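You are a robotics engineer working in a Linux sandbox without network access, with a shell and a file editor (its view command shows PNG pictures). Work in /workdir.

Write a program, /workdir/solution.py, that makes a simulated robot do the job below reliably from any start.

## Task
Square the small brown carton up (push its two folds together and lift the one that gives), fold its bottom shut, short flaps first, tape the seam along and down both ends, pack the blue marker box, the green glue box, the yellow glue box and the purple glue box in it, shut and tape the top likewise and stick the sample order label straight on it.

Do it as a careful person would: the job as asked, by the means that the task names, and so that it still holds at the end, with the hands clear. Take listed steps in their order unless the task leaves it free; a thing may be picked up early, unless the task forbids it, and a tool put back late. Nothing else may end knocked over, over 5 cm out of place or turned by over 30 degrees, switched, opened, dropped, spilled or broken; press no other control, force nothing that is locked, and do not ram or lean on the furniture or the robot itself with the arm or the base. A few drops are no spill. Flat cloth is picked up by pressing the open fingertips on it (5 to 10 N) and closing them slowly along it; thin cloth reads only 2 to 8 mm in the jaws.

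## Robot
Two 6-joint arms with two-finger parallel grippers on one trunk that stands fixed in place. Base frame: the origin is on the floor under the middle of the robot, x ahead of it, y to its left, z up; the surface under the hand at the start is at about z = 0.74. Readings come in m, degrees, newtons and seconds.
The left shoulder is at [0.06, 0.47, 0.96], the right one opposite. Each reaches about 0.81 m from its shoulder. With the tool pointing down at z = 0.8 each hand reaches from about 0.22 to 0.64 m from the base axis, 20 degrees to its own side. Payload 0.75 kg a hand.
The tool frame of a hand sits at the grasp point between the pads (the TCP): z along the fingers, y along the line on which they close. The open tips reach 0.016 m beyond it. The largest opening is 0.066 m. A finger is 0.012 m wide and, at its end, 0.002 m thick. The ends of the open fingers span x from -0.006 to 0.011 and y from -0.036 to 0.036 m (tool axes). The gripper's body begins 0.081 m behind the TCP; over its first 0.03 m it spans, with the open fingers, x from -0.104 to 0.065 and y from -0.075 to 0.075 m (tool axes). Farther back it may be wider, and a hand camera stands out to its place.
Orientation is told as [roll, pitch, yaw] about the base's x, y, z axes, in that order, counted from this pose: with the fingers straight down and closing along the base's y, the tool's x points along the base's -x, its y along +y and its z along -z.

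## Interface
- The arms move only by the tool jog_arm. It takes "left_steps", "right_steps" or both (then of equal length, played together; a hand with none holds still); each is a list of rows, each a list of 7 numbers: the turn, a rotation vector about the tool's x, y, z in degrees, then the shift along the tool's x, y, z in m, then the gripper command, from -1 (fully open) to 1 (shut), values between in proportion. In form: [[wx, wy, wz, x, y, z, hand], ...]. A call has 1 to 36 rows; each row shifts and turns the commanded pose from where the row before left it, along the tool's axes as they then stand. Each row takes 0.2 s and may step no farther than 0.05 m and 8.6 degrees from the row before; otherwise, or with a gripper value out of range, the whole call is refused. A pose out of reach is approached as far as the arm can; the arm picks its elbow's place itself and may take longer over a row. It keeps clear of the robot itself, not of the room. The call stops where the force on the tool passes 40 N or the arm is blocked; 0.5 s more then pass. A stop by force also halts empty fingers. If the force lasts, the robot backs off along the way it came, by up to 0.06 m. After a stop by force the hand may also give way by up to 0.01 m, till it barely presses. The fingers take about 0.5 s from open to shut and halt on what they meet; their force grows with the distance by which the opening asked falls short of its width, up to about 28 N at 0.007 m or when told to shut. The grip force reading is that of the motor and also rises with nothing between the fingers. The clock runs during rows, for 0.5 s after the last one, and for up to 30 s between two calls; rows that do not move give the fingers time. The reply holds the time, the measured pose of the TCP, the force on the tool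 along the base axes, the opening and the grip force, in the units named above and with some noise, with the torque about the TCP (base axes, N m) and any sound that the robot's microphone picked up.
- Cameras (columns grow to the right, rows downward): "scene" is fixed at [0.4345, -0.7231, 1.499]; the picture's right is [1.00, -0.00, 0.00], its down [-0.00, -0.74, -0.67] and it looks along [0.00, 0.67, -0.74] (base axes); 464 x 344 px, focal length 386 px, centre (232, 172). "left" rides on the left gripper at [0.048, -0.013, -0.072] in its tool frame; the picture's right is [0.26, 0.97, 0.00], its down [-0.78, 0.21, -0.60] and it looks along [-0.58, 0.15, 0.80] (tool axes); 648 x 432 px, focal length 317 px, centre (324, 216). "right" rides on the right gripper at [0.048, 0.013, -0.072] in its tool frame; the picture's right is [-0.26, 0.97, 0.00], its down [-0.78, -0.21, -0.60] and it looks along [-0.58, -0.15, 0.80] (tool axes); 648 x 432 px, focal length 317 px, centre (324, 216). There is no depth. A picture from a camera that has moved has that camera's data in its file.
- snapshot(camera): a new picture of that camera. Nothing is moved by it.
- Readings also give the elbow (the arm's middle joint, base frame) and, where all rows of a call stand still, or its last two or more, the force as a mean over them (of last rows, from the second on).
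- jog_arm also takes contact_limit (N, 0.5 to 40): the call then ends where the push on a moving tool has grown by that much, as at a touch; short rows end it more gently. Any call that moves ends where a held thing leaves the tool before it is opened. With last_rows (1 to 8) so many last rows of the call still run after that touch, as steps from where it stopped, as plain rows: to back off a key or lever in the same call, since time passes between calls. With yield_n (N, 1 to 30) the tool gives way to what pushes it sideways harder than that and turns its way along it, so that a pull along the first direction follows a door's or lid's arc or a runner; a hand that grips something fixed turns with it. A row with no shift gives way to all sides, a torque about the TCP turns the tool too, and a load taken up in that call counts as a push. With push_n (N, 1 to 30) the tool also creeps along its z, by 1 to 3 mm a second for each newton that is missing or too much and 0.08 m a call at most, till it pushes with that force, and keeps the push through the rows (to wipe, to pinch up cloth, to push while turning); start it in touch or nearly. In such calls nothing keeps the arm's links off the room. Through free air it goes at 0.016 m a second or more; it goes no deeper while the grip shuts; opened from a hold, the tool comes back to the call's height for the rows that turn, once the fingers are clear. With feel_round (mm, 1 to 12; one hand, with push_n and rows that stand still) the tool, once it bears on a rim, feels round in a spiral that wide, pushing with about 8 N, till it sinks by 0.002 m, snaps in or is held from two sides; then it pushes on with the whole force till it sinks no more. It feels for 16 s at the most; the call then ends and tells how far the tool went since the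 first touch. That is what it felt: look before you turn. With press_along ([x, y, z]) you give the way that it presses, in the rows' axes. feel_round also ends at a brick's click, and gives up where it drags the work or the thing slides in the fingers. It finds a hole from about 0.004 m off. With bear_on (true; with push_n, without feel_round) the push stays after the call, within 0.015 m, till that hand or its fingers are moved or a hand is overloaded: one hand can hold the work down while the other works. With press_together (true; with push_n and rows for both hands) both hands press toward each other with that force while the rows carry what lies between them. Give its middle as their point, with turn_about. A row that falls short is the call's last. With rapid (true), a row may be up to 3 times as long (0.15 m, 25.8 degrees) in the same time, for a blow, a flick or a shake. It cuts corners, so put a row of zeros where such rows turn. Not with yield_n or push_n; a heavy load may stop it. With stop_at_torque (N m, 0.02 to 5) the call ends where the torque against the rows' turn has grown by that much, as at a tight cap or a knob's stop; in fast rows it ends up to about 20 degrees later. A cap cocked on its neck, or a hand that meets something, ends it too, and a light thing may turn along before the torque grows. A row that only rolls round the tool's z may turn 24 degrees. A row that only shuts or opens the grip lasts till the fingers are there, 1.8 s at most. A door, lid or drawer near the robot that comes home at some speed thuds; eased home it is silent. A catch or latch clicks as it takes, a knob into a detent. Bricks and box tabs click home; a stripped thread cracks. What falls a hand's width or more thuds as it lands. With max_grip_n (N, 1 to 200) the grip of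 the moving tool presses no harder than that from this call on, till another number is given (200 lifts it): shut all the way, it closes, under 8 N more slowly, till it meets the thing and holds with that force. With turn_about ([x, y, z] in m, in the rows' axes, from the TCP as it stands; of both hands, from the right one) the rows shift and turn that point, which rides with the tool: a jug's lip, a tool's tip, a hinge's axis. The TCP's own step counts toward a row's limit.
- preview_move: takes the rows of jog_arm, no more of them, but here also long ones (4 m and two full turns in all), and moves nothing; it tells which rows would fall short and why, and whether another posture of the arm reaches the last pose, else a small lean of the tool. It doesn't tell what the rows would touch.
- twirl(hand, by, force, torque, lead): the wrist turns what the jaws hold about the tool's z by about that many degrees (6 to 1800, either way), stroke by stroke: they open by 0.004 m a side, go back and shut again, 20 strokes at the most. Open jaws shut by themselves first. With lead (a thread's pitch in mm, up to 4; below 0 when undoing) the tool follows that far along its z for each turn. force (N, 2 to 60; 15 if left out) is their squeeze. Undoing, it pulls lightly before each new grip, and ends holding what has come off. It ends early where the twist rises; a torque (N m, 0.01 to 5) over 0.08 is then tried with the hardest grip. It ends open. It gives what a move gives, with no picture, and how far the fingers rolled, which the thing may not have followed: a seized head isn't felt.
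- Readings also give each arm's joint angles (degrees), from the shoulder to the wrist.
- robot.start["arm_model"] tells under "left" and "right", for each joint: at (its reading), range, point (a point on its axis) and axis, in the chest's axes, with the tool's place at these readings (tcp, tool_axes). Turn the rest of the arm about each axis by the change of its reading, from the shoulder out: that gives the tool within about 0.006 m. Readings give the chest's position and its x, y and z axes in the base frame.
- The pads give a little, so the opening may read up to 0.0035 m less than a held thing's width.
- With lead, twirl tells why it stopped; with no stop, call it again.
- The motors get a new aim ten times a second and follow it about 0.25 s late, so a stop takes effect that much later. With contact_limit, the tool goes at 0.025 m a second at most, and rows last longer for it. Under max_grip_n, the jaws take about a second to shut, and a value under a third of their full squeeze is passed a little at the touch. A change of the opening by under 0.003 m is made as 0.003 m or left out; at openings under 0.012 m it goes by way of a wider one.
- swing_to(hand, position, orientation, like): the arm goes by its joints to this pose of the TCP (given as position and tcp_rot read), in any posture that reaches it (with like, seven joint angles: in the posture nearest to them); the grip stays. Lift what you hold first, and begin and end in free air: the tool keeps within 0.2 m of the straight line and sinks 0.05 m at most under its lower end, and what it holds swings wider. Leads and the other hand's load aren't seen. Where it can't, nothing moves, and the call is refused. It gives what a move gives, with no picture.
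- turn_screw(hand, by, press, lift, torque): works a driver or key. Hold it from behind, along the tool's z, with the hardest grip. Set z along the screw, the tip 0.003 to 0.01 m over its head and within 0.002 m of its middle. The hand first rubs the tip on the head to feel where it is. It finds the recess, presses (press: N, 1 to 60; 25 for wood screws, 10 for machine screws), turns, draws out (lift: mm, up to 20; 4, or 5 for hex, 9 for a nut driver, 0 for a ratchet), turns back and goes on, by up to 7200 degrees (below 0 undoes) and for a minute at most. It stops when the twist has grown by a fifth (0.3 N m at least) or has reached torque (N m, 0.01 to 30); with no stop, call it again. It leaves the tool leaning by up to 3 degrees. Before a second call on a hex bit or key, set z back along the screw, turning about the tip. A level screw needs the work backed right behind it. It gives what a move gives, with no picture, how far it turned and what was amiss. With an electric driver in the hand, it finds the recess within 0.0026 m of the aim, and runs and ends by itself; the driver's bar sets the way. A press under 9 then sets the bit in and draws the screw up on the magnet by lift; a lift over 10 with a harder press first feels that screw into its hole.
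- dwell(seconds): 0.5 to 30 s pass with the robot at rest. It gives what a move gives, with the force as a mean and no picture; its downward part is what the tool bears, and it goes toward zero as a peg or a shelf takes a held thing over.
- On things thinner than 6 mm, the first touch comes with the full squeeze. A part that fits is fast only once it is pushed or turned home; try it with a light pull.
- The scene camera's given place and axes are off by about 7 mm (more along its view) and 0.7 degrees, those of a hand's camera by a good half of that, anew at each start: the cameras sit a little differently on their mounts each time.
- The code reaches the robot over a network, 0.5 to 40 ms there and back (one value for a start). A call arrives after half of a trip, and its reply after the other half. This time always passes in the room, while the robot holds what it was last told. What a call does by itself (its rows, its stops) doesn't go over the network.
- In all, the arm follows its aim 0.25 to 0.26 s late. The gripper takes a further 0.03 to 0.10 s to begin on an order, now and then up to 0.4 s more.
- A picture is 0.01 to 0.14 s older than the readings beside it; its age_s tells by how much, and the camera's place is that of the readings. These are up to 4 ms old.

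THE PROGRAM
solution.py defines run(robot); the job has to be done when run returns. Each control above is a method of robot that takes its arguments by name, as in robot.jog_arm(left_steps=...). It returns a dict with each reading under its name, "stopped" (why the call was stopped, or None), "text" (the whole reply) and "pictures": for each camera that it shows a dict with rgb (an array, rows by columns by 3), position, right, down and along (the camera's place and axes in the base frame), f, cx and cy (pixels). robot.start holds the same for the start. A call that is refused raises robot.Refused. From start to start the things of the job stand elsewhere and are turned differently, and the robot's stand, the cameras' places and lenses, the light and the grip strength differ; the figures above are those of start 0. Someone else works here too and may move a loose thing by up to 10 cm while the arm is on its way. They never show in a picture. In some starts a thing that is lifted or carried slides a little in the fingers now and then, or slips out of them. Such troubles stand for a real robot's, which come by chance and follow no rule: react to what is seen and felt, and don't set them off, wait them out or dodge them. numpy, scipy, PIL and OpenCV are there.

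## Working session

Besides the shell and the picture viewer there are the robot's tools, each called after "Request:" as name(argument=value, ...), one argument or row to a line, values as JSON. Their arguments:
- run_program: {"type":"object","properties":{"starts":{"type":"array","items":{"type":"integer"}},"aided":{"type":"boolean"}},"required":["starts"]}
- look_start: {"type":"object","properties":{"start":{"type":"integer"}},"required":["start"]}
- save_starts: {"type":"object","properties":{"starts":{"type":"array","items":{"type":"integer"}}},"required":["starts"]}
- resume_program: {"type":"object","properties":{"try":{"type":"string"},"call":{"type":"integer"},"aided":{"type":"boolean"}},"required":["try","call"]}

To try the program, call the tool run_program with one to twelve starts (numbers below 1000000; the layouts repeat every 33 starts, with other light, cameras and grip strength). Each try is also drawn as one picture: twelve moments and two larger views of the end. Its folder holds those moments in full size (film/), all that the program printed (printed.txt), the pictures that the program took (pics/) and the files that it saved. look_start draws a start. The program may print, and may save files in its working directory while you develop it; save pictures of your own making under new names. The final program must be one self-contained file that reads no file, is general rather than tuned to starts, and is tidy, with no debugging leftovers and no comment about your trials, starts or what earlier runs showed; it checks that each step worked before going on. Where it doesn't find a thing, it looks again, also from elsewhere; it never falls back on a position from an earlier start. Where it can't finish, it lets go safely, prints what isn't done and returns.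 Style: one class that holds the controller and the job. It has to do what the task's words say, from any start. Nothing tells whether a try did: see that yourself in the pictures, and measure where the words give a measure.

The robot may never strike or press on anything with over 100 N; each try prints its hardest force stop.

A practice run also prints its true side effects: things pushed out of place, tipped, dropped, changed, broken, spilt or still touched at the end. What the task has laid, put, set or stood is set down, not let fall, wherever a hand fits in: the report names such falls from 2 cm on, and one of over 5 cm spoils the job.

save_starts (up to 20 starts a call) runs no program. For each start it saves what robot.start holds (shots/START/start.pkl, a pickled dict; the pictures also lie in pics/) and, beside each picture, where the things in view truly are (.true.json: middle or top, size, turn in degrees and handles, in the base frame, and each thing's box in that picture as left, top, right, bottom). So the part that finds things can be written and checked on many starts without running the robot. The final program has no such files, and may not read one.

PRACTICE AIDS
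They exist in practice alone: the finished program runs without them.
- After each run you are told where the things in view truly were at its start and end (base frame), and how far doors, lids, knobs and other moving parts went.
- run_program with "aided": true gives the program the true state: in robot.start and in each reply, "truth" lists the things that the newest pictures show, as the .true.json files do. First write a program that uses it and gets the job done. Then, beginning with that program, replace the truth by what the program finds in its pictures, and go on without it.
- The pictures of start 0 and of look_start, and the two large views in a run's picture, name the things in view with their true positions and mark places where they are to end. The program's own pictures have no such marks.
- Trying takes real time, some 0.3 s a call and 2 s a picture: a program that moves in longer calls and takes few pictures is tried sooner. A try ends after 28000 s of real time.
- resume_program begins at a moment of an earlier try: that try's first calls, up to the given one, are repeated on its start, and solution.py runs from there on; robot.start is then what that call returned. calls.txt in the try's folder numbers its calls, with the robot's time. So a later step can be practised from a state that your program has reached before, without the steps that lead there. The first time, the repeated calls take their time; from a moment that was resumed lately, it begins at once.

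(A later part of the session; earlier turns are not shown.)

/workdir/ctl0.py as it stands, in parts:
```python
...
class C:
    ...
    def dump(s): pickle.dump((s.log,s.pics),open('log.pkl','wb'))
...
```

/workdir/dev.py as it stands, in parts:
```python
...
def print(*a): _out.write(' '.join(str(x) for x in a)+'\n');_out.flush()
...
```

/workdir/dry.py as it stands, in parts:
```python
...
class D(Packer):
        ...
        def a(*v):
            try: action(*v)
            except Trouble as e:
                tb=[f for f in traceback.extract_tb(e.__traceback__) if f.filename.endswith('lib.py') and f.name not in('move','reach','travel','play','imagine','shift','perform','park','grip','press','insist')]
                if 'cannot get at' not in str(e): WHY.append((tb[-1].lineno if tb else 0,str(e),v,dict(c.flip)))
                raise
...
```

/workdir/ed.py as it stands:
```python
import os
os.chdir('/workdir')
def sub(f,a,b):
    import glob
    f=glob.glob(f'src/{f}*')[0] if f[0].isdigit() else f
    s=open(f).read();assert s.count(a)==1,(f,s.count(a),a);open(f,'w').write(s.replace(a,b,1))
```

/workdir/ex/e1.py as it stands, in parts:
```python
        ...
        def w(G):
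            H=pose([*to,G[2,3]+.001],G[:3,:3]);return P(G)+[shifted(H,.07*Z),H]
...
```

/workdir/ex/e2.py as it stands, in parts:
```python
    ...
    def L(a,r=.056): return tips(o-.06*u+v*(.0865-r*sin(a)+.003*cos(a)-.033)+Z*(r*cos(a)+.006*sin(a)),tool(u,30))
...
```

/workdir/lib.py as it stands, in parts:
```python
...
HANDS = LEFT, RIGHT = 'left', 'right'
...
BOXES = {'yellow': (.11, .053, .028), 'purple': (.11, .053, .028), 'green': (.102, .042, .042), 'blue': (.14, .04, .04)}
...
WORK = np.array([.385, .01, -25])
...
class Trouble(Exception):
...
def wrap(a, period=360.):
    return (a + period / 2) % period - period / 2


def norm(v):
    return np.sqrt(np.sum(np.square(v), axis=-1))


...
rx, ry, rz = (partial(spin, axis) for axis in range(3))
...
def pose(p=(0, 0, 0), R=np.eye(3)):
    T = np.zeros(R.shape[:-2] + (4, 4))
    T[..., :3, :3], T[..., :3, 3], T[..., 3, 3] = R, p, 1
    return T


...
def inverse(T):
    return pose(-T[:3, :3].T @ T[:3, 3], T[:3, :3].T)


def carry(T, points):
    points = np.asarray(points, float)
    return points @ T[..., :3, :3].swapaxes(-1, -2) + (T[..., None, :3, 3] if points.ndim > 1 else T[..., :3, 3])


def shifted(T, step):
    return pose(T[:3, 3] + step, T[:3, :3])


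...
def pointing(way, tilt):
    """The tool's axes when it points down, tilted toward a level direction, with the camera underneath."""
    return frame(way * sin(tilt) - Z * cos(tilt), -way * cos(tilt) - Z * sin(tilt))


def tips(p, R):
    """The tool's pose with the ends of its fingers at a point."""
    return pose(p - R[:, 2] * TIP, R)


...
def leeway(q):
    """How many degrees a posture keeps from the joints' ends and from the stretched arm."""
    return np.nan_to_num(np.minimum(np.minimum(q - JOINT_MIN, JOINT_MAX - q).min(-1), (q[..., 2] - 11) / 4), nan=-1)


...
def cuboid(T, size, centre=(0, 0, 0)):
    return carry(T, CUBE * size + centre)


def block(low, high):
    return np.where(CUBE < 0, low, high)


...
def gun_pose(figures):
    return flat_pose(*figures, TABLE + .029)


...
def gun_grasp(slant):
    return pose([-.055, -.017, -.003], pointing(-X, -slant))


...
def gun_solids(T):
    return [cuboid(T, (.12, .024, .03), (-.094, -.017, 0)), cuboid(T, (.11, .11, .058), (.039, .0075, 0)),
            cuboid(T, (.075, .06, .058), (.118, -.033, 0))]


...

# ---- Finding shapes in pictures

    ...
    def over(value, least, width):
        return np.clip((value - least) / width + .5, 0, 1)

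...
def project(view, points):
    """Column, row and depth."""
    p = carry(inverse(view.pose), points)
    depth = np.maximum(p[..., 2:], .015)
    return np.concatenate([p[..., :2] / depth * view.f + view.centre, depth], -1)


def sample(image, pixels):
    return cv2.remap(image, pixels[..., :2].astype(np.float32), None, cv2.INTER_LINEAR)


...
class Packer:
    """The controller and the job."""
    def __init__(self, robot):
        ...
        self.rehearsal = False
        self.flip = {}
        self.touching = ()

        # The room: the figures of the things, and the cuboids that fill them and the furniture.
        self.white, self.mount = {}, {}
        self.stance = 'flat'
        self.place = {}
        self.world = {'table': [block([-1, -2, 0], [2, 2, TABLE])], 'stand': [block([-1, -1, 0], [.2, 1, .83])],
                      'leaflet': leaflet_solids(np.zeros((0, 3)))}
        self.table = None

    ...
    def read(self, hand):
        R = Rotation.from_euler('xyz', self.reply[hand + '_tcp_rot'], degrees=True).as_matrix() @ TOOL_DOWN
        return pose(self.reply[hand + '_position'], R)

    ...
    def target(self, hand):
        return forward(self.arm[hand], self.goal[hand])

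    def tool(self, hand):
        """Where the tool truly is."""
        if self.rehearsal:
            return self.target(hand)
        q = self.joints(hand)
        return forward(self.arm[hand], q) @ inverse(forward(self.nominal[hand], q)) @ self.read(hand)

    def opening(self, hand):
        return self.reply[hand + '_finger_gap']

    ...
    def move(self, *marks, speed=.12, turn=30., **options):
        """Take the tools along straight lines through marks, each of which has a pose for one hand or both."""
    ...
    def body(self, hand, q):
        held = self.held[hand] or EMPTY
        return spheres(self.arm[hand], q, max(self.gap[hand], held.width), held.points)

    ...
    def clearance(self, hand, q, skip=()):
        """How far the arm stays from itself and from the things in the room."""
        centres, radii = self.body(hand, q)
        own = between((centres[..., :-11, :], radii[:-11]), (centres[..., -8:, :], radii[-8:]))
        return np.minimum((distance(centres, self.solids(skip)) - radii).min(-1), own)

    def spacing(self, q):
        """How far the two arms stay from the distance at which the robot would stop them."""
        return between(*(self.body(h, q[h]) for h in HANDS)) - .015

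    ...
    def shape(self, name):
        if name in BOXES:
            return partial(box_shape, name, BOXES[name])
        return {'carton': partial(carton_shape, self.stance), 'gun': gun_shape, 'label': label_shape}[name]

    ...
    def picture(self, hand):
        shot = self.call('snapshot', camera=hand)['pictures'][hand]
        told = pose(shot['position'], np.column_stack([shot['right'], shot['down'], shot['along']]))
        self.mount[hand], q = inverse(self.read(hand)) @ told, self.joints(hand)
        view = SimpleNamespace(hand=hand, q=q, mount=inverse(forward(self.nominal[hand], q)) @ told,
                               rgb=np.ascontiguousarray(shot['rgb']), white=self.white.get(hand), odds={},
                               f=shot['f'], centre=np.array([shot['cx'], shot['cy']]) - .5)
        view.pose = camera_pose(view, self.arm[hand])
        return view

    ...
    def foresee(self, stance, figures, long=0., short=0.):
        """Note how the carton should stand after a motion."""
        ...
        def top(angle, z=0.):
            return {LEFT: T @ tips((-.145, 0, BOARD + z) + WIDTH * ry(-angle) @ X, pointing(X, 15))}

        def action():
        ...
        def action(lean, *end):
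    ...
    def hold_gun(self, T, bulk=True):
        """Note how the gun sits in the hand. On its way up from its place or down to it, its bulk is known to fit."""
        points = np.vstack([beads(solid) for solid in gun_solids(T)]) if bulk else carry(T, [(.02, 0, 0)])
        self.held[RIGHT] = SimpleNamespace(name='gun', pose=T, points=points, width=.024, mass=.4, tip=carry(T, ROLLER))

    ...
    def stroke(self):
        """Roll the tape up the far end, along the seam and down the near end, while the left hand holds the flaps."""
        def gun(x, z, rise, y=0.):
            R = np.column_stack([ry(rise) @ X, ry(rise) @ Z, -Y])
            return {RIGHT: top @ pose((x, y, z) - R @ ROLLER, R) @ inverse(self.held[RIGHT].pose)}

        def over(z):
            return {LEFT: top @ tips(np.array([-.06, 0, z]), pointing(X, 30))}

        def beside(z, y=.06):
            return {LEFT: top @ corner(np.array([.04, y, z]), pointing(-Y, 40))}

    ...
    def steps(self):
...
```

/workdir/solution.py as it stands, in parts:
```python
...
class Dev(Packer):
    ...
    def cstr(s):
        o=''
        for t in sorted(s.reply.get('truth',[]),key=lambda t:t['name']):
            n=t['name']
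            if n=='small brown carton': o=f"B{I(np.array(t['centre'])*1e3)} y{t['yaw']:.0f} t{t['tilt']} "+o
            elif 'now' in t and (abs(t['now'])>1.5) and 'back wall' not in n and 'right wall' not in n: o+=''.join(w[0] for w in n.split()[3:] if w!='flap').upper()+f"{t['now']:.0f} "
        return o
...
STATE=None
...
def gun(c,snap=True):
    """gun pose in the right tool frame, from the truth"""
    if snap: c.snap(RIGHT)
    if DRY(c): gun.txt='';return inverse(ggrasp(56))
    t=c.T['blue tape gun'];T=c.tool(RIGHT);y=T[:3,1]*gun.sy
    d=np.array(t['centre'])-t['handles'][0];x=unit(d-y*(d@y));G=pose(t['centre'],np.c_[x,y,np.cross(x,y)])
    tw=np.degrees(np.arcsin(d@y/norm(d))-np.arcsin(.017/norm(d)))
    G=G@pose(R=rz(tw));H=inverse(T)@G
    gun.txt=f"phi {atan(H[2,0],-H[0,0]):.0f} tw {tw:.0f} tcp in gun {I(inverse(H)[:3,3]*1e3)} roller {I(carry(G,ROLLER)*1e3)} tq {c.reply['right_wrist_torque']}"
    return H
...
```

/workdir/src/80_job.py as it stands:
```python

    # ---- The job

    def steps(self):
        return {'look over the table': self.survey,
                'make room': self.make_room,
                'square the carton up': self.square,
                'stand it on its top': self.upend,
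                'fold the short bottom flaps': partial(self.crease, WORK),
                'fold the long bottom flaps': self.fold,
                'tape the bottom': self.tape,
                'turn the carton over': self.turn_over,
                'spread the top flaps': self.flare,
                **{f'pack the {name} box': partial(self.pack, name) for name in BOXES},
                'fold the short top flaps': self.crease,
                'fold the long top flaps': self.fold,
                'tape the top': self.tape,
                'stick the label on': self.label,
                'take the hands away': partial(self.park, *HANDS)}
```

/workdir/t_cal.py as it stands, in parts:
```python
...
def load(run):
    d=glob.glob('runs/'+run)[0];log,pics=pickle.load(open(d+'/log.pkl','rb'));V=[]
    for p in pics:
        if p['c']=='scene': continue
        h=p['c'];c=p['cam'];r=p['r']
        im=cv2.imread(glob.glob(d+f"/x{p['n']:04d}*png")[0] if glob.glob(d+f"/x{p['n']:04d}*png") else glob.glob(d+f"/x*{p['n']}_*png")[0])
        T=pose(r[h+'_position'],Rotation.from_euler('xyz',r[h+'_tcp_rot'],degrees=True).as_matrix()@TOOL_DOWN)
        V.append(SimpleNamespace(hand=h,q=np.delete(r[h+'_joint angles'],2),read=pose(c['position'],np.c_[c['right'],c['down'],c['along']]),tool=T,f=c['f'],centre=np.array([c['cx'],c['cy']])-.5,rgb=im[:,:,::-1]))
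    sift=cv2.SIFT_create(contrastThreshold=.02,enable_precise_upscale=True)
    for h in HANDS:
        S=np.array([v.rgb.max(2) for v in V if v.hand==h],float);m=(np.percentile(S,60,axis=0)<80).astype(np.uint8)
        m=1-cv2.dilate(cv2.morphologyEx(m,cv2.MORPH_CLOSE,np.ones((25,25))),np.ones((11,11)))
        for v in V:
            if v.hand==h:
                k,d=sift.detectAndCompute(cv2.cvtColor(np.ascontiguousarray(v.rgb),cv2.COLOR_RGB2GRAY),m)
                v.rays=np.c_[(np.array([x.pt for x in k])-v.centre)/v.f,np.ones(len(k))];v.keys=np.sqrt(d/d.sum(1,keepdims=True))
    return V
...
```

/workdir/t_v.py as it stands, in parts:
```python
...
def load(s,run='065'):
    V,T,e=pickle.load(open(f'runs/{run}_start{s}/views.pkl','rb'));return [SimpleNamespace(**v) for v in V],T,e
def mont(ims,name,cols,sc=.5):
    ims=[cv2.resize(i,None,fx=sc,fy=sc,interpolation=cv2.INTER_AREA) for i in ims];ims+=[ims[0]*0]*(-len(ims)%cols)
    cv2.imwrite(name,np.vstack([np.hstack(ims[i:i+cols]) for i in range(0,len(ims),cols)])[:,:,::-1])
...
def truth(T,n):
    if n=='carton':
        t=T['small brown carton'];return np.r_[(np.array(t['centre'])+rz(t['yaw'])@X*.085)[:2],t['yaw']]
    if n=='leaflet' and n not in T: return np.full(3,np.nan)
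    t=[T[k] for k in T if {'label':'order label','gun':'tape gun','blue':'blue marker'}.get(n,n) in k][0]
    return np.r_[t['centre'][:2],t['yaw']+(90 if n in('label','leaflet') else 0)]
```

```bash
cd /workdir && cat > t_x.py <<'E'
from dry import *
class M(D):
    def imagine(c,paths,gaps):
        count = max(len(path) for path in paths.values())
        q = {h: np.array(paths.get(h, [c.goal[h]])) for h in HANDS}
        q = {h: path[np.minimum(np.arange(count), len(path) - 1)] for h, path in q.items()}
        c.gap.update(gaps);sp=c.spacing(q);k=sp.argmin();(a,ra),(b,rb)=[c.body(h,q[h][k]) for h in HANDS];d=norm(a[:,None]-b)-ra[:,None]-rb;i,j=np.unravel_index(d.argmin(),d.shape)
        f=[f for f in traceback.extract_stack() if f.name==NAME][-1]
        print('%-75s sp %3.0f (%d,%d)'%(f.line[:75],sp.min()*1e3,i-len(ra),j-len(rb)),*['%s lw %.0f q5 %.0f cl %.0f'%(h[0],leeway(q[h]).min(),np.abs(q[h][:,4]).min(),c.clearance(h,q[h],c.touching).min()*1e3) for h in paths])
        for h in paths: c.goal[h]=q[h][-1]
if __name__=='__main__':
  for stance in('upended','upright'):
    c=M(26);NAME='stroke'
    for n in BOXES: del c.world[n]
    c.foresee(stance,WORK,52,100);c.hold_gun(inverse(gun_grasp(55)));del c.world['gun']
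    c.flip={LEFT:0,RIGHT:0};c.touching=['carton'];c.rehearsal=True;c.stroke()
E
python3 t_x.py
```

```text
self.reach(over(.1))                                                        sp 309 (-12,-16) l lw 17 q5 64 cl 85
self.move(over(.004), speed=.05)                                            sp 309 (-24,-43) l lw 18 q5 48 cl 85
self.press({LEFT: -18 * Z})                                                 sp 309 (-24,-43) l lw 21 q5 48 cl 85
self.reach(gun(.165, -.035, 78, -.02))                                      sp  99 (-12,-20) r lw 10 q5 65 cl 85
self.move(gun(.15, -.055, 80), speed=.08)                                   sp  81 (-12,-16) r lw 9 q5 65 cl 85
self.move(gun(.135, -.055, 80), speed=.03)                                  sp  68 (-12,-16) r lw 9 q5 64 cl 85
self.press({RIGHT: -9 * along})                                             sp  68 (-12,-16) r lw 10 q5 64 cl 85
self.move(gun(.135, -.02, 78), gun(.135, 0, 76), speed=.03)                 sp  68 (-12,-16) r lw 6 q5 65 cl 76
self.move(gun(.133, .008, 74), gun(.125, .015, 72), speed=.03, pushes={RIGH sp  52 (-12,-20) r lw 7 q5 72 cl 76
self.move(gun(.11, .012, 70), speed=.03, pushes={RIGHT: -9 * Z})            sp  31 (-12,-20) r lw 8 q5 69 cl 79
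self.move(gun(.02, .012, 70), speed=.04)                                    sp -27 (-12,-23) r lw 9 q5 68 cl 82
self.move(over(.05), pushes={LEFT: 0 * Z})                                  sp -53 (-12,-21) l lw 19 q5 52 cl 85
self.move({LEFT: shifted(over(.06)[LEFT], .12 * top[:3, 1])}, beside(.05))  sp -33 (-12,-21) l lw 11 q5 41 cl 62
self.move(beside(.002), speed=.04, pushes={LEFT: -15 * Z})                  sp  15 (-12,-129) l lw 11 q5 76 cl 62
self.move(gun(-.06, .012, 60), gun(-.118, .012, 50), speed=.05)             sp  15 (-12,-114) r lw 7 q5 69 cl 64
self.move(gun(-.133, .009, 46), gun(-.142, 0, 43), gun(-.14, -.008, 42), sp sp  66 (-25,-30) r lw 5 q5 84 cl 57
self.move(gun(-.135, -.012, 40), speed=.03, pushes={RIGHT: 9 * along})      sp  81 (-25,-30) r lw 6 q5 86 cl 59
self.move(gun(-.135, -.055, 38), speed=.03)                                 sp  82 (-25,-30) r lw 7 q5 82 cl 55
self.move(gun(-.16, -.05, 45), speed=.04, pushes={RIGHT: 0 * Z})            sp  89 (-24,-66) r lw 8 q5 82 cl 42
self.move(gun(-.175, 0, 55), gun(-.19, .04, 55, -.06), speed=.04)           sp  95 (-24,-66) r lw 3 q5 83 cl 45
self.move(beside(.06), pushes={LEFT: 0 * Z})                                sp 147 (-24,-66) l lw 10 q5 79 cl 61
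self.reach(over(.1))                                                        sp 310 (-24,-43) l lw 20 q5 50 cl 85
self.move(over(.004), speed=.05)                                            sp 308 (-19,-34) l lw 21 q5 36 cl 78
self.press({LEFT: -18 * Z})                                                 sp 308 (-19,-34) l lw 22 q5 36 cl 78
self.reach(gun(.165, -.035, 78, -.02))                                      sp  99 (-12,-20) r lw 14 q5 48 cl 53
self.move(gun(.15, -.055, 80), speed=.08)                                   sp  81 (-12,-16) r lw 13 q5 48 cl 34
self.move(gun(.135, -.055, 80), speed=.03)                                  sp  68 (-12,-16) r lw 14 q5 47 cl 34
self.press({RIGHT: -9 * along})                                             sp  68 (-12,-16) r lw 14 q5 47 cl 34
self.move(gun(.135, -.02, 78), gun(.135, 0, 76), speed=.03)                 sp  68 (-12,-16) r lw 13 q5 48 cl 40
self.move(gun(.133, .008, 74), gun(.125, .015, 72), speed=.03, pushes={RIGH sp  52 (-12,-20) r lw 13 q5 53 cl 85
self.move(gun(.11, .012, 70), speed=.03, pushes={RIGHT: -9 * Z})            sp  31 (-12,-20) r lw 13 q5 51 cl 85
self.move(gun(.02, .012, 70), speed=.04)                                    sp -27 (-12,-23) r lw 14 q5 50 cl 85
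self.move(over(.05), pushes={LEFT: 0 * Z})                                  sp -53 (-12,-21) l lw 22 q5 39 cl 85
self.move({LEFT: shifted(over(.06)[LEFT], .12 * top[:3, 1])}, beside(.05))  sp -33 (-12,-21) l lw 13 q5 26 cl 66
self.move(beside(.002), speed=.04, pushes={LEFT: -15 * Z})                  sp  15 (-12,-129) l lw 13 q5 68 cl 66
self.move(gun(-.06, .012, 60), gun(-.118, .012, 50), speed=.05)             sp  15 (-12,-114) r lw 12 q5 52 cl 58
self.move(gun(-.133, .009, 46), gun(-.142, 0, 43), gun(-.14, -.008, 42), sp sp  66 (-25,-30) r lw 10 q5 72 cl 26
self.move(gun(-.135, -.012, 40), speed=.03, pushes={RIGHT: 9 * along})      sp  81 (-25,-30) r lw 11 q5 77 cl 24
self.move(gun(-.135, -.055, 38), speed=.03)                                 sp  82 (-25,-30) r lw 11 q5 76 cl 0
self.move(gun(-.16, -.05, 45), speed=.04, pushes={RIGHT: 0 * Z})            sp  89 (-24,-66) r lw 11 q5 74 cl 0
self.move(gun(-.175, 0, 55), gun(-.19, .04, 55, -.06), speed=.04)           sp  95 (-24,-66) r lw 10 q5 74 cl 0
self.move(beside(.06), pushes={LEFT: 0 * Z})                                sp 147 (-24,-66) l lw 13 q5 69 cl 66
```

```bash
cd /workdir && cat > t_y.py <<'E'
from t_v import *
def wire(im,v,solids,col):
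    for c in solids:
        for a,b in combinations(range(8),2):
            if a^b in(1,2,4):
                P=np.linspace(c[a],c[b],60);p=project(v,P);p=p[p[:,2]>.03]
                for q,r in zip(p,p[1:]): cv2.line(im,tuple(np.int32(q[:2]*4)),tuple(np.int32(r[:2]*4)),col,1,cv2.LINE_AA,2)
    return im
if __name__=='__main__':
    s=20;V,T,A=pickle.load(open(f'/tmp/cal{s}.pkl','rb'));S=pickle.load(open(f'/tmp/sv{s}.pkl','rb'));print(S['place'],S['table'][0])
    W=[wire(v.rgb.copy(),v,S['world']['gun']+S['world']['feeder']+[block([0,-.6,.7],[.2,.6,.83])],(255,0,0)) for v in V if v.hand==RIGHT]
    mont([W[i] for i in(0,1,2,3,5,6)],'v/a.png',3,.75)
E
python3 t_y.py
```

```text
{'carton': array([  0.38,   0.03, -88.7 ,   2.  ,  -0.  ,   0.  ,   0.  ,   0.  ]), 'gun': array([ 0.41, -0.4 , -2.25]), 'label': array([ 0.36, -0.25, -3.01]), 'yellow': array([  0.48,   0.54, -35.78]), 'purple': array([ 0.29,  0.34, 33.07]), 'green': array([  0.51,   0.43, -22.91]), 'blue': array([  0.53,   0.31, -21.52])} [ 0.19 -0.58  0.  ]
```

View /workdir/v/a.png

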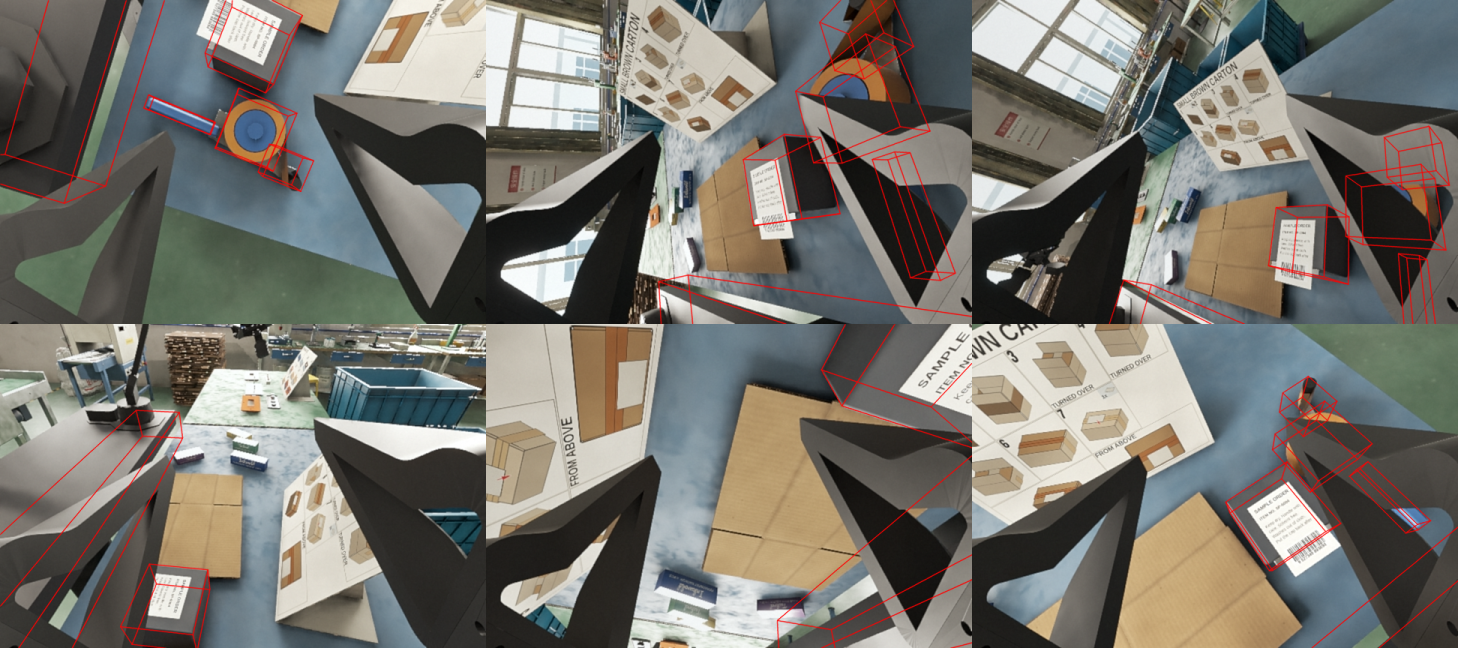

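```bash
cd /workdir && cat > t_z.py <<'E'
from t_y import *
s=20;V,T,A=pickle.load(open(f'/tmp/cal{s}.pkl','rb'));S=pickle.load(open(f'/tmp/sv{s}.pkl','rb'))
R=[v for v in V if v.hand==RIGHT]
# rectified gun at z=.769 from view 0
G=gun_pose(S['place']['gun']);xs,ys=np.meshgrid(np.arange(-.17,.18,.0005),np.arange(.08,-.09,-.0005))
ims=[]
for v,z in((R[0],0),(R[0],.025)):
    im=sample(v.rgb,project(v,carry(G,np.dstack([xs,ys,0*xs+z]))))
    for x in np.arange(-.15,.18,.05): cv2.line(im,(int((x+.17)*2000),0),(int((x+.17)*2000),8),(255,0,0))
    for y in(-.05,0,.05): cv2.line(im,(690,int((.08-y)*2000)),(700,int((.08-y)*2000)),(255,0,0))
    for c in gun_solids(np.eye(4)): cv2.rectangle(im,np.int32([(c[0,0]+.17)*2000,(.08-c[0,1])*2000]),np.int32([(c[7,0]+.17)*2000,(.08-c[7,1])*2000]),(255,0,0))
    ims.append(im)
a=np.hstack(ims)
# platform edge: rectify at several heights in two views
out=[]
for z in(.80,.82,.84):
    xs,ys=np.meshgrid(np.arange(.05,.28,.001),np.arange(-.3,-.6,-.001))
    for v in(R[0],R[3]):
        im=sample(v.rgb,project(v,np.dstack([xs,ys+(.6 if v is R[3] else 0),0*xs+z])))
        for x in(.1,.15,.2): cv2.line(im,(int((x-.05)*1000),0),(int((x-.05)*1000),20),(255,0,0))
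        out.append(im)
b=np.hstack(out);b=np.pad(b,((0,0),(0,a.shape[1]-b.shape[1]),(0,0)))
cv2.imwrite('v/a.png',np.vstack([a,b])[:,:,::-1]);print([v.pose[:3,3] for v in(R[0],R[3])])
E
python3 t_z.py
```

```text
[array([ 0.4 , -0.42,  1.21]), array([ 0.52, -0.47,  1.24])]
```

View /workdir/v/a.png

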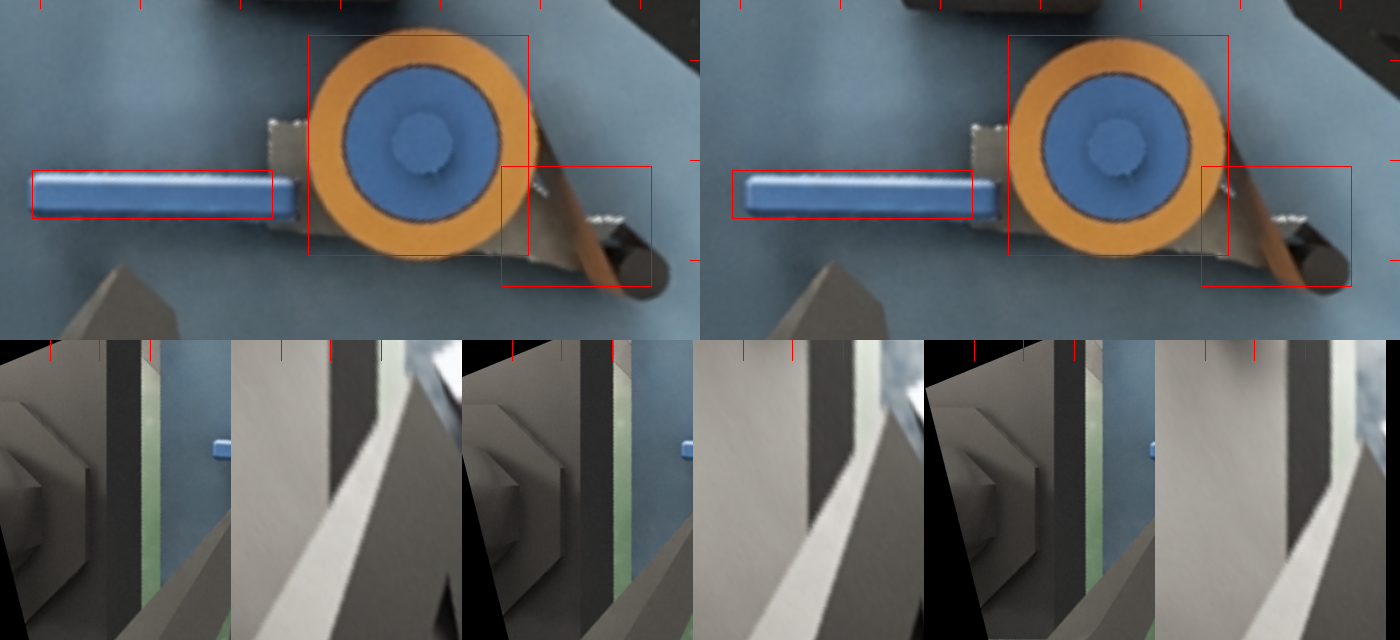

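```bash
cd /workdir && python3 - <<'E'
from ed import *
sub('10',"block([-1, -1, 0], [.2, 1, .83])","block([-1, -.65, 0], [.182, .65, .838])")
sub('06',"""    return [cuboid(T, (.12, .024, .03), (-.094, -.017, 0)), cuboid(T, (.11, .11, .058), (.039, .0075, 0)),
            cuboid(T, (.075, .06, .058), (.118, -.033, 0))]""","""    return [cuboid(T, (.13, .024, .03), (-.088, -.017, 0)), cuboid(T, (.104, .104, .058), (.039, .0075, 0)),
            cuboid(T @ pose((.117, -.035, 0), rz(-15)), (.074, .04, .058))]""")
sub('60',"""        self.move(gun(.02, .012, 70), speed=.04)
        self.move(over(.05), pushes={LEFT: 0 * Z})
        self.move({LEFT: shifted(over(.06)[LEFT], .12 * top[:3, 1])}, beside(.05))
""","""        self.move(gun(.065, .012, 72), speed=.04)
        self.move(over(.02, -.075), pushes={LEFT: 0 * Z})
        self.move(over(.04, -.09, .1), beside(.04, .1), beside(.02))
""")
sub('60',"""        def over(z):
            return {LEFT: top @ tips(np.array([-.06, 0, z]), pointing(X, 30))}""","""        def over(z, x=-.06, y=0.):
            return {LEFT: top @ tips(np.array([x, y, z]), pointing(X, 30))}""")
sub('60',"gun(.11, .012, 70)","gun(.11, .012, 72)")
E
python3 mk.py lib; python3 t_x.py | sed -n '10,20p;36,41p'; export OMP_NUM_THREADS=1; timeout 500 python3 dry.py 26 13
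```

```text
self.move(gun(.11, .012, 72), speed=.03, pushes={RIGHT: -9 * Z})            sp  38 (-12,-20) r lw 7 q5 71 cl 77
self.move(gun(.065, .012, 72), speed=.04)                                   sp   6 (-12,-21) r lw 8 q5 69 cl 77
self.move(over(.02, -.075), pushes={LEFT: 0 * Z})                           sp   7 (-12,-20) l lw 21 q5 51 cl 77
self.move(over(.04, -.09, .1), beside(.04, .1), beside(.02))                sp  15 (-12,-20) l lw 12 q5 37 cl 59
self.move(beside(.002), speed=.04, pushes={LEFT: -15 * Z})                  sp  15 (-12,-135) l lw 12 q5 76 cl 64
self.move(gun(-.06, .012, 60), gun(-.118, .012, 50), speed=.05)             sp  15 (-12,-114) r lw 7 q5 68 cl 64
self.move(gun(-.133, .009, 46), gun(-.142, 0, 43), gun(-.14, -.008, 42), sp sp  79 (-25,-30) r lw 5 q5 84 cl 57
self.move(gun(-.135, -.012, 40), speed=.03, pushes={RIGHT: 9 * along})      sp  95 (-25,-30) r lw 6 q5 86 cl 59
self.move(gun(-.135, -.055, 38), speed=.03)                                 sp  90 (-24,-66) r lw 7 q5 82 cl 60
self.move(gun(-.16, -.05, 45), speed=.04, pushes={RIGHT: 0 * Z})            sp  93 (-24,-66) r lw 8 q5 82 cl 50
self.move(gun(-.175, 0, 55), gun(-.19, .04, 55, -.06), speed=.04)           sp  99 (-24,-66) r lw 3 q5 83 cl 52
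self.move(gun(-.06, .012, 60), gun(-.118, .012, 50), speed=.05)             sp  15 (-12,-114) r lw 12 q5 51 cl 74
self.move(gun(-.133, .009, 46), gun(-.142, 0, 43), gun(-.14, -.008, 42), sp sp  79 (-25,-30) r lw 10 q5 72 cl 44
self.move(gun(-.135, -.012, 40), speed=.03, pushes={RIGHT: 9 * along})      sp  95 (-25,-30) r lw 11 q5 77 cl 44
self.move(gun(-.135, -.055, 38), speed=.03)                                 sp  90 (-24,-66) r lw 11 q5 76 cl 17
self.move(gun(-.16, -.05, 45), speed=.04, pushes={RIGHT: 0 * Z})            sp  93 (-24,-66) r lw 11 q5 74 cl 10
self.move(gun(-.175, 0, 55), gun(-.19, .04, 55, -.06), speed=.04)           sp  99 (-24,-66) r lw 10 q5 74 cl 14
26 [  0.49  -0.13 -84.  ]->[  0.46  -0.07 -90.  ] y(0.38,0.46,-90) g(0.36,0.46,-90) b(0.36,0.44,-90) ok 9s
13 [  0.48  -0.01 -90.  ]->[   0.46   -0.01 -100.  ] b(0.32,0.40,-90) ok 9s
```

```bash
cd /workdir && export OMP_NUM_THREADS=1; cp lib.py /tmp/lib_dry.py; (timeout 1500 python3 dry.py > /tmp/dry.txt 2>&1 &) ; cp dev.py old/dev_old.py; cp mk.py old/mk_old.py
cat > dev.py <<'E'


import pickle,base64,traceback,time
np.set_printoptions(precision=3,suppress=True,linewidth=200)
_out=open('out.txt','w')
def print(*a): _out.write(' '.join(str(x) for x in a)+'\n');_out.flush()
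def I(v): return '('+','.join(str(int(round(x))) for x in v)+')'
LOG=SimpleNamespace(n=0,T={},states={},views=[],step=0,calls=[],film=[])
def true_place(T,n,stance):
    try:
        if n=='carton':
            P={k[19:]:t for k,t in T.items() if k.startswith('small brown carton')};t=P['']
            if stance=='flat': return np.r_[(np.array(t['centre'])+rz(t['yaw'])@X*.085)[:2],t['yaw']]
            W={k:np.array(P[k+' wall']['centre']) for k in('left','right','back') if k+' wall' in P};o=np.array(t['centre'])
            if 'back' in W: return np.r_[((o+W['back'])/2)[:2],t['yaw']]
            return None
        t=[T[k] for k in T if {'label':'order label','gun':'tape gun','blue':'blue marker'}.get(n,n) in k][0]
        return np.r_[t['centre'][:2],t['yaw']+(90 if n=='label' else 0)]
    except (KeyError,IndexError): return None
class Dev(Packer):
    def call(s,name,**a):
        if s.rehearsal: return None
        r=Packer.call(s,name,**a);LOG.n+=1
        if name=='snapshot': LOG.now={t['name']:t for t in r.get('truth',[])};LOG.T.update(LOG.now)
        LOG.calls.append((LOG.n,name,{k:v for k,v in s.reply.items() if k not in('pictures','text','truth')},dict(s.goal)))
        if r.get('stopped'): print('STOP',LOG.n,r['stopped'][:110])
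        h=[l[:60] for l in r['text'].split('\n') if l.startswith('heard')]
        if h: print('   ',LOG.n,*h)
        return r
    def picture(s,hand):
        v=Packer.picture(s,hand)
        if LOG.step or KEEP: LOG.views.append(dict(vars(v),odds={},rgb=cv2.imencode('.png',v.rgb)[1],n=LOG.n,step=LOG.step,truth=LOG.now,tool={h:s.tool(h) for h in HANDS},place=dict(s.place),stance=s.stance,held=dict(s.held)))
        return v
    def recognise(s,name,views,within):
        b=s.place.get(name);ok=Packer.recognise(s,name,views,within);f=s.place.get(name);t=true_place(LOG.T,name,s.stance)
        if LOG.step or not ok: print('  see',LOG.n,name,'' if ok else 'NOT',*([] if f is None else [I(np.r_[f[:2]*1e3,f[2:]]),'' if b is None else 'moved'+I(np.r_[(f-b)[:2]*1e3,f[2]-b[2]]),'' if t is None else 'err'+I(np.r_[(f[:2]-t[:2])*1e3,wrap(f[2]-t[2],180)])]),'%.2f %d'%(LOG.fit.share,LOG.fit.count))
        return ok
    def cstr(s):
        o=''
        for t in sorted(LOG.now.values(),key=lambda t:t['name']):
            n=t['name']
            if n=='small brown carton': o=f"B{I(np.array(t['centre'])*1e3)} y{t['yaw']:.0f} t{t['tilt']} "+o
            elif 'now' in t and (abs(t['now'])>2.5) and 'back wall' not in n and 'right wall' not in n: o+=''.join(w[0] for w in n.split()[3:] if w!='flap').upper()+f"{t['now']:.0f} "
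        return o
    def tell(s,tag='',hands=HANDS,snap=True):
        if s.rehearsal: return
        if snap: LOG.film.append((LOG.n+1,LOG.step,cv2.imencode('.jpg',s.call('snapshot',camera='scene')['pictures']['scene']['rgb'])[1]))
        o=f'[{LOG.n}] {tag} '
        for h in hands: o+=f"{h[0].upper()}{I(s.tool(h)[:3,3]*1e3)} e{I((s.tool(h)-s.target(h))[:3,3]*1e3)} F{I(s.reply[h+'_ft_force'])} g{s.opening(h)*1e3:.0f}| "
        print(o+(s.cstr() if snap else ''))
    def move(s,*marks,**o):
        try: Packer.move(s,*marks,**o)
        finally:
            if LOG.step in VERBOSE and not s.rehearsal: s.tell('',[h for h in HANDS if any(h in m for m in marks)])
    def feasible(s,action,*v):
        return Packer.feasible(s,action,*v)
    def perform(s,action,variants=((),),hands=HANDS,touching=()):
        def told(*v):
            if not s.rehearsal: print('  do',getattr(action,'__name__',None) or action.func.__name__,str([x if isinstance(x,(str,int)) else round(float(x),3) for x in v if np.isscalar(x)]),[s.flip[h] for h in hands])
            return action(*v)
        return Packer.perform(s,told,variants,hands,touching)
    def attempt(s,title,step):
        k=list(s.steps()).index(title)
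        if k<FIRST: return
        if k>LAST: raise KeyboardInterrupt
        LOG.step=k;LOG.states[k]=(LOG.n,pickle.dumps({k:v for k,v in vars(s).items() if k not in('robot','reply')}),pickle.dumps(LOG.T))
        print(f'== {k} {title} n{LOG.n} t{s.reply["time"]:.0f}')
        try: Packer.attempt(s,title,step)
        finally:
            if FILM: s.tell('end',[])
_fit=fit
def fit(*a,**k):
    LOG.fit=_fit(*a,**k);return LOG.fit
def run(robot):
    c=Dev(robot)
    if STATE:
        n,st,T=pickle.loads(base64.b64decode(STATE));LOG.n=n;vars(c).update(pickle.loads(st));LOG.T=pickle.loads(T)
    try: job(c)
    except KeyboardInterrupt: pass
    except Exception: print(traceback.format_exc()[-900:])
    finally:
        print('time',c.reply['time'],'calls',LOG.n);pickle.dump(vars(LOG),open('log.pkl','wb'))
def job(c): c.work()
E
cat > mk.py <<'E'
"""mk.py final | lib | dev [from=RUN:STEP] [last=K] [v=K,K] [ex=FILE] [film=0] [keep=1]"""
import sys,pickle,base64,glob
src=''.join(open(f).read() for f in sorted(glob.glob('/workdir/src/[0-8]*.py')))
if sys.argv[1]=='final':
    open('/workdir/solution.py','w').write(src+open('/workdir/src/99_run.py').read());sys.exit()
open('/workdir/lib.py','w').write(src)
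if sys.argv[1]=='lib': sys.exit()
o=dict(a.split('=') for a in sys.argv[2:]);st=None;first=0
if 'from' in o:
    r,k=o['from'].split(':');first=int(k);d=glob.glob(f'/workdir/runs/{r}*' if '_' not in r else f'/workdir/runs/{r}')[0]
    e=pickle.load(open(d+'/log.pkl','rb'))['states'][first];st=base64.b64encode(pickle.dumps(e));print('resume',d,'call',e[0])
open('/workdir/solution.py','w').write(src+open('/workdir/dev.py').read()+f"STATE={st!r}\nFIRST,LAST,VERBOSE,FILM,KEEP={first},{o.get('last',99)},[{o.get('v','')}],{o.get('film',1)},{o.get('keep',0)}\n"+(open(o['ex']).read() if 'ex' in o else ''))
E
cat >> src/80_job.py <<'E'

    def attempt(self, title, step):
        step()

    def work(self):
        for title, step in self.steps().items():
            self.attempt(title, step)
E
cat > film.py <<'E'
"""film.py RUN [steps|a-b calls] [cols scale]: montage of the scene pictures;  views.py-like with 'v' prefix"""
import sys,pickle,glob,cv2,numpy as np
d=sorted(glob.glob(f'/workdir/runs/{sys.argv[1]}*' if '_' not in sys.argv[1] else f'/workdir/runs/{sys.argv[1]}'))[0];L=pickle.load(open(d+'/log.pkl','rb'))
sel=sys.argv[2] if len(sys.argv)>2 else '0-9999';hand=sel[0]=='v';sel=sel.lstrip('v')
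F=[(v['n'],v['step'],v['rgb']) for v in L['views']] if hand else L['film']
if '-' in sel: a,b=map(int,sel.split('-'));F=[f for f in F if a<=f[0]<=b]
else: F=[f for f in F if f[0] in eval(f'[{sel}]')]
cols=int(sys.argv[3]) if len(sys.argv)>3 else 4;sc=float(sys.argv[4]) if len(sys.argv)>4 else .7
ims=[]
for n,k,b in F:
    im=cv2.resize(cv2.imdecode(b,1)[:,:,::-1],None,fx=sc,fy=sc,interpolation=cv2.INTER_AREA);cv2.putText(im,f'{n} s{k}',(3,14),0,.5,(0,255,255),1,cv2.LINE_AA);ims.append(im)
ims+=[ims[0]*0]*(-len(ims)%cols)
cv2.imwrite('/workdir/v/a.png',np.vstack([np.hstack(ims[i:i+cols]) for i in range(0,len(ims),cols)]))
E
python3 mk.py dev last=5 v=1,2
```

```text
(no output)
```

Request:
run_program(
  starts=[26],
  aided=true,
)

```text
start 26: the program ran to its end; ended at 138 s after 110 calls; force stops 0; side effects: sample carton is still touched; sample carton right is still touched; sample carton left is still touched; picture: runs/066_start26/film.png
truly, at the start (base frame, m): small brown carton middle [0.478, -0.049, 0.742], turned -84.0 degrees; blue marker box middle [0.68, 0.209, 0.76], turned -24.0 degrees; small brown carton inside top [0.433, -0.054, 0.828], turned -84.0 degrees; green glue box middle [0.718, 0.331, 0.761], turned 36.0 degrees; yellow glue box middle [0.544, 0.165, 0.754], turned -94.0 degrees; purple glue box middle [0.562, 0.355, 0.754], turned -4.0 degrees; sample order label middle [0.636, -0.388, 0.815], turned -79.0 degrees; small brown carton left bottom flap middle [0.385, -0.024, 0.749], turned to 0.0 degrees (shut 90.0, open 0.0); small brown carton front bottom flap middle [0.385, -0.059, 0.742], turned to 0.0 degrees (shut 90.0, open 0.0); small brown carton back bottom flap middle [0.402, -0.228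, 0.752], turned to 0.0 degrees (shut 90.0, open 0.0); small brown carton left wall middle [0.474, -0.015, 0.749], turned to 2.0 degrees (shut 90.0, open 0.0); small brown carton back wall middle [0.496, -0.218, 0.752], turned to 178.0 degrees (shut 90.0, open 0.0); small brown carton left top flap middle [0.564, -0.005, 0.749], turned to 0.0 degrees (shut 90.0, open 0.0); small brown carton front top flap middle [0.571, -0.04, 0.742], turned to 0.0 degrees (shut 90.0, open 0.0); small brown carton back top flap middle [0.589, -0.209, 0.752], turned to 0.0 degrees (shut 90.0, open 0.0)
truly, at the end (base frame, m): small brown carton middle [0.469, 0.025, 0.77], turned -88.0 degrees; blue marker box middle [0.68, 0.209, 0.76], turned -24.0 degrees; small brown carton inside top [0.424, 0.044, 0.854], turned -88.0 degrees; green glue box middle [0.718, 0.331, 0.761], turned 36.0 degrees; yellow glue box middle [0.382, 0.457, 0.754], turned 90.0 degrees; purple glue box middle [0.562, 0.355, 0.754], turned -4.0 degrees; sample order label middle [0.636, -0.388, 0.815], turned -79.0 degrees; small brown carton left wall middle [0.468, 0.061, 0.768], turned to 2.0 degrees (shut 90.0, open 0.0); small brown carton right wall middle [0.476, -0.174, 0.82], turned to 2.0 degrees (shut 90.0, open 0.0); small brown carton left bottom flap middle [0.378, 0.058, 0.768], turned to 0.0 degrees (shut 90.0, open 0.0); small brown carton left top flap middle [0.558, 0.064, 0.768], turned to 0.0 degrees (shut 90.0, open 0.0); small brown carton right bottom flap middle [0.386, -0.176, 0.82], turned to 0.0 degrees (shut 90.0, open 0.0); small brown carton back wall middle [0.475, -0.138, 0.819], turned to 178.0 degrees (shut 90.0, open 0.0); small brown carton right top flap middle [0.566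, -0.17, 0.82], turned to -0.0 degrees (shut 90.0, open 0.0); small brown carton front bottom flap middle [0.375, 0.022, 0.77], turned to 0.1 degrees (shut 90.0, open 0.0); small brown carton front top flap middle [0.563, 0.028, 0.77], turned to -0.0 degrees (shut 90.0, open 0.0)
truly, parts that move: small brown carton left bottom flap turns from 90 (shut) to 0 (open) degrees: 0 at the start, 0 to 0 on the way, 0 at the end; small brown carton front bottom flap turns from 90 (shut) to 0 (open) degrees: 0 at the start, 0 to 0.1 on the way, 0.1 at the end; small brown carton back bottom flap turns from 90 (shut) to 0 (open) degrees: 0 at the start, 0 to 0.4 on the way, 0.3 at the end; small brown carton left wall turns from 90 (shut) to 0 (open) degrees: 2 at the start, 2 to 2 on the way, 2 at the end; small brown carton back wall turns from 90 (shut) to 0 (open) degrees: 178 at the start, 178 to 178 on the way, 178 at the end; small brown carton left top flap turns from 90 (shut) to 0 (open) degrees: 0 at the start, 0 to 0 on the way, 0 at the end; small brown carton front top flap turns from 90 (shut) to 0 (open) degrees: 0 at the start, 0 to 0 on the way, -0 at the end; small brown carton back top flap turns from 90 (shut) to 0 (open) degrees: 0 at the start, 0 to 0 on the way, 0 at the end
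```

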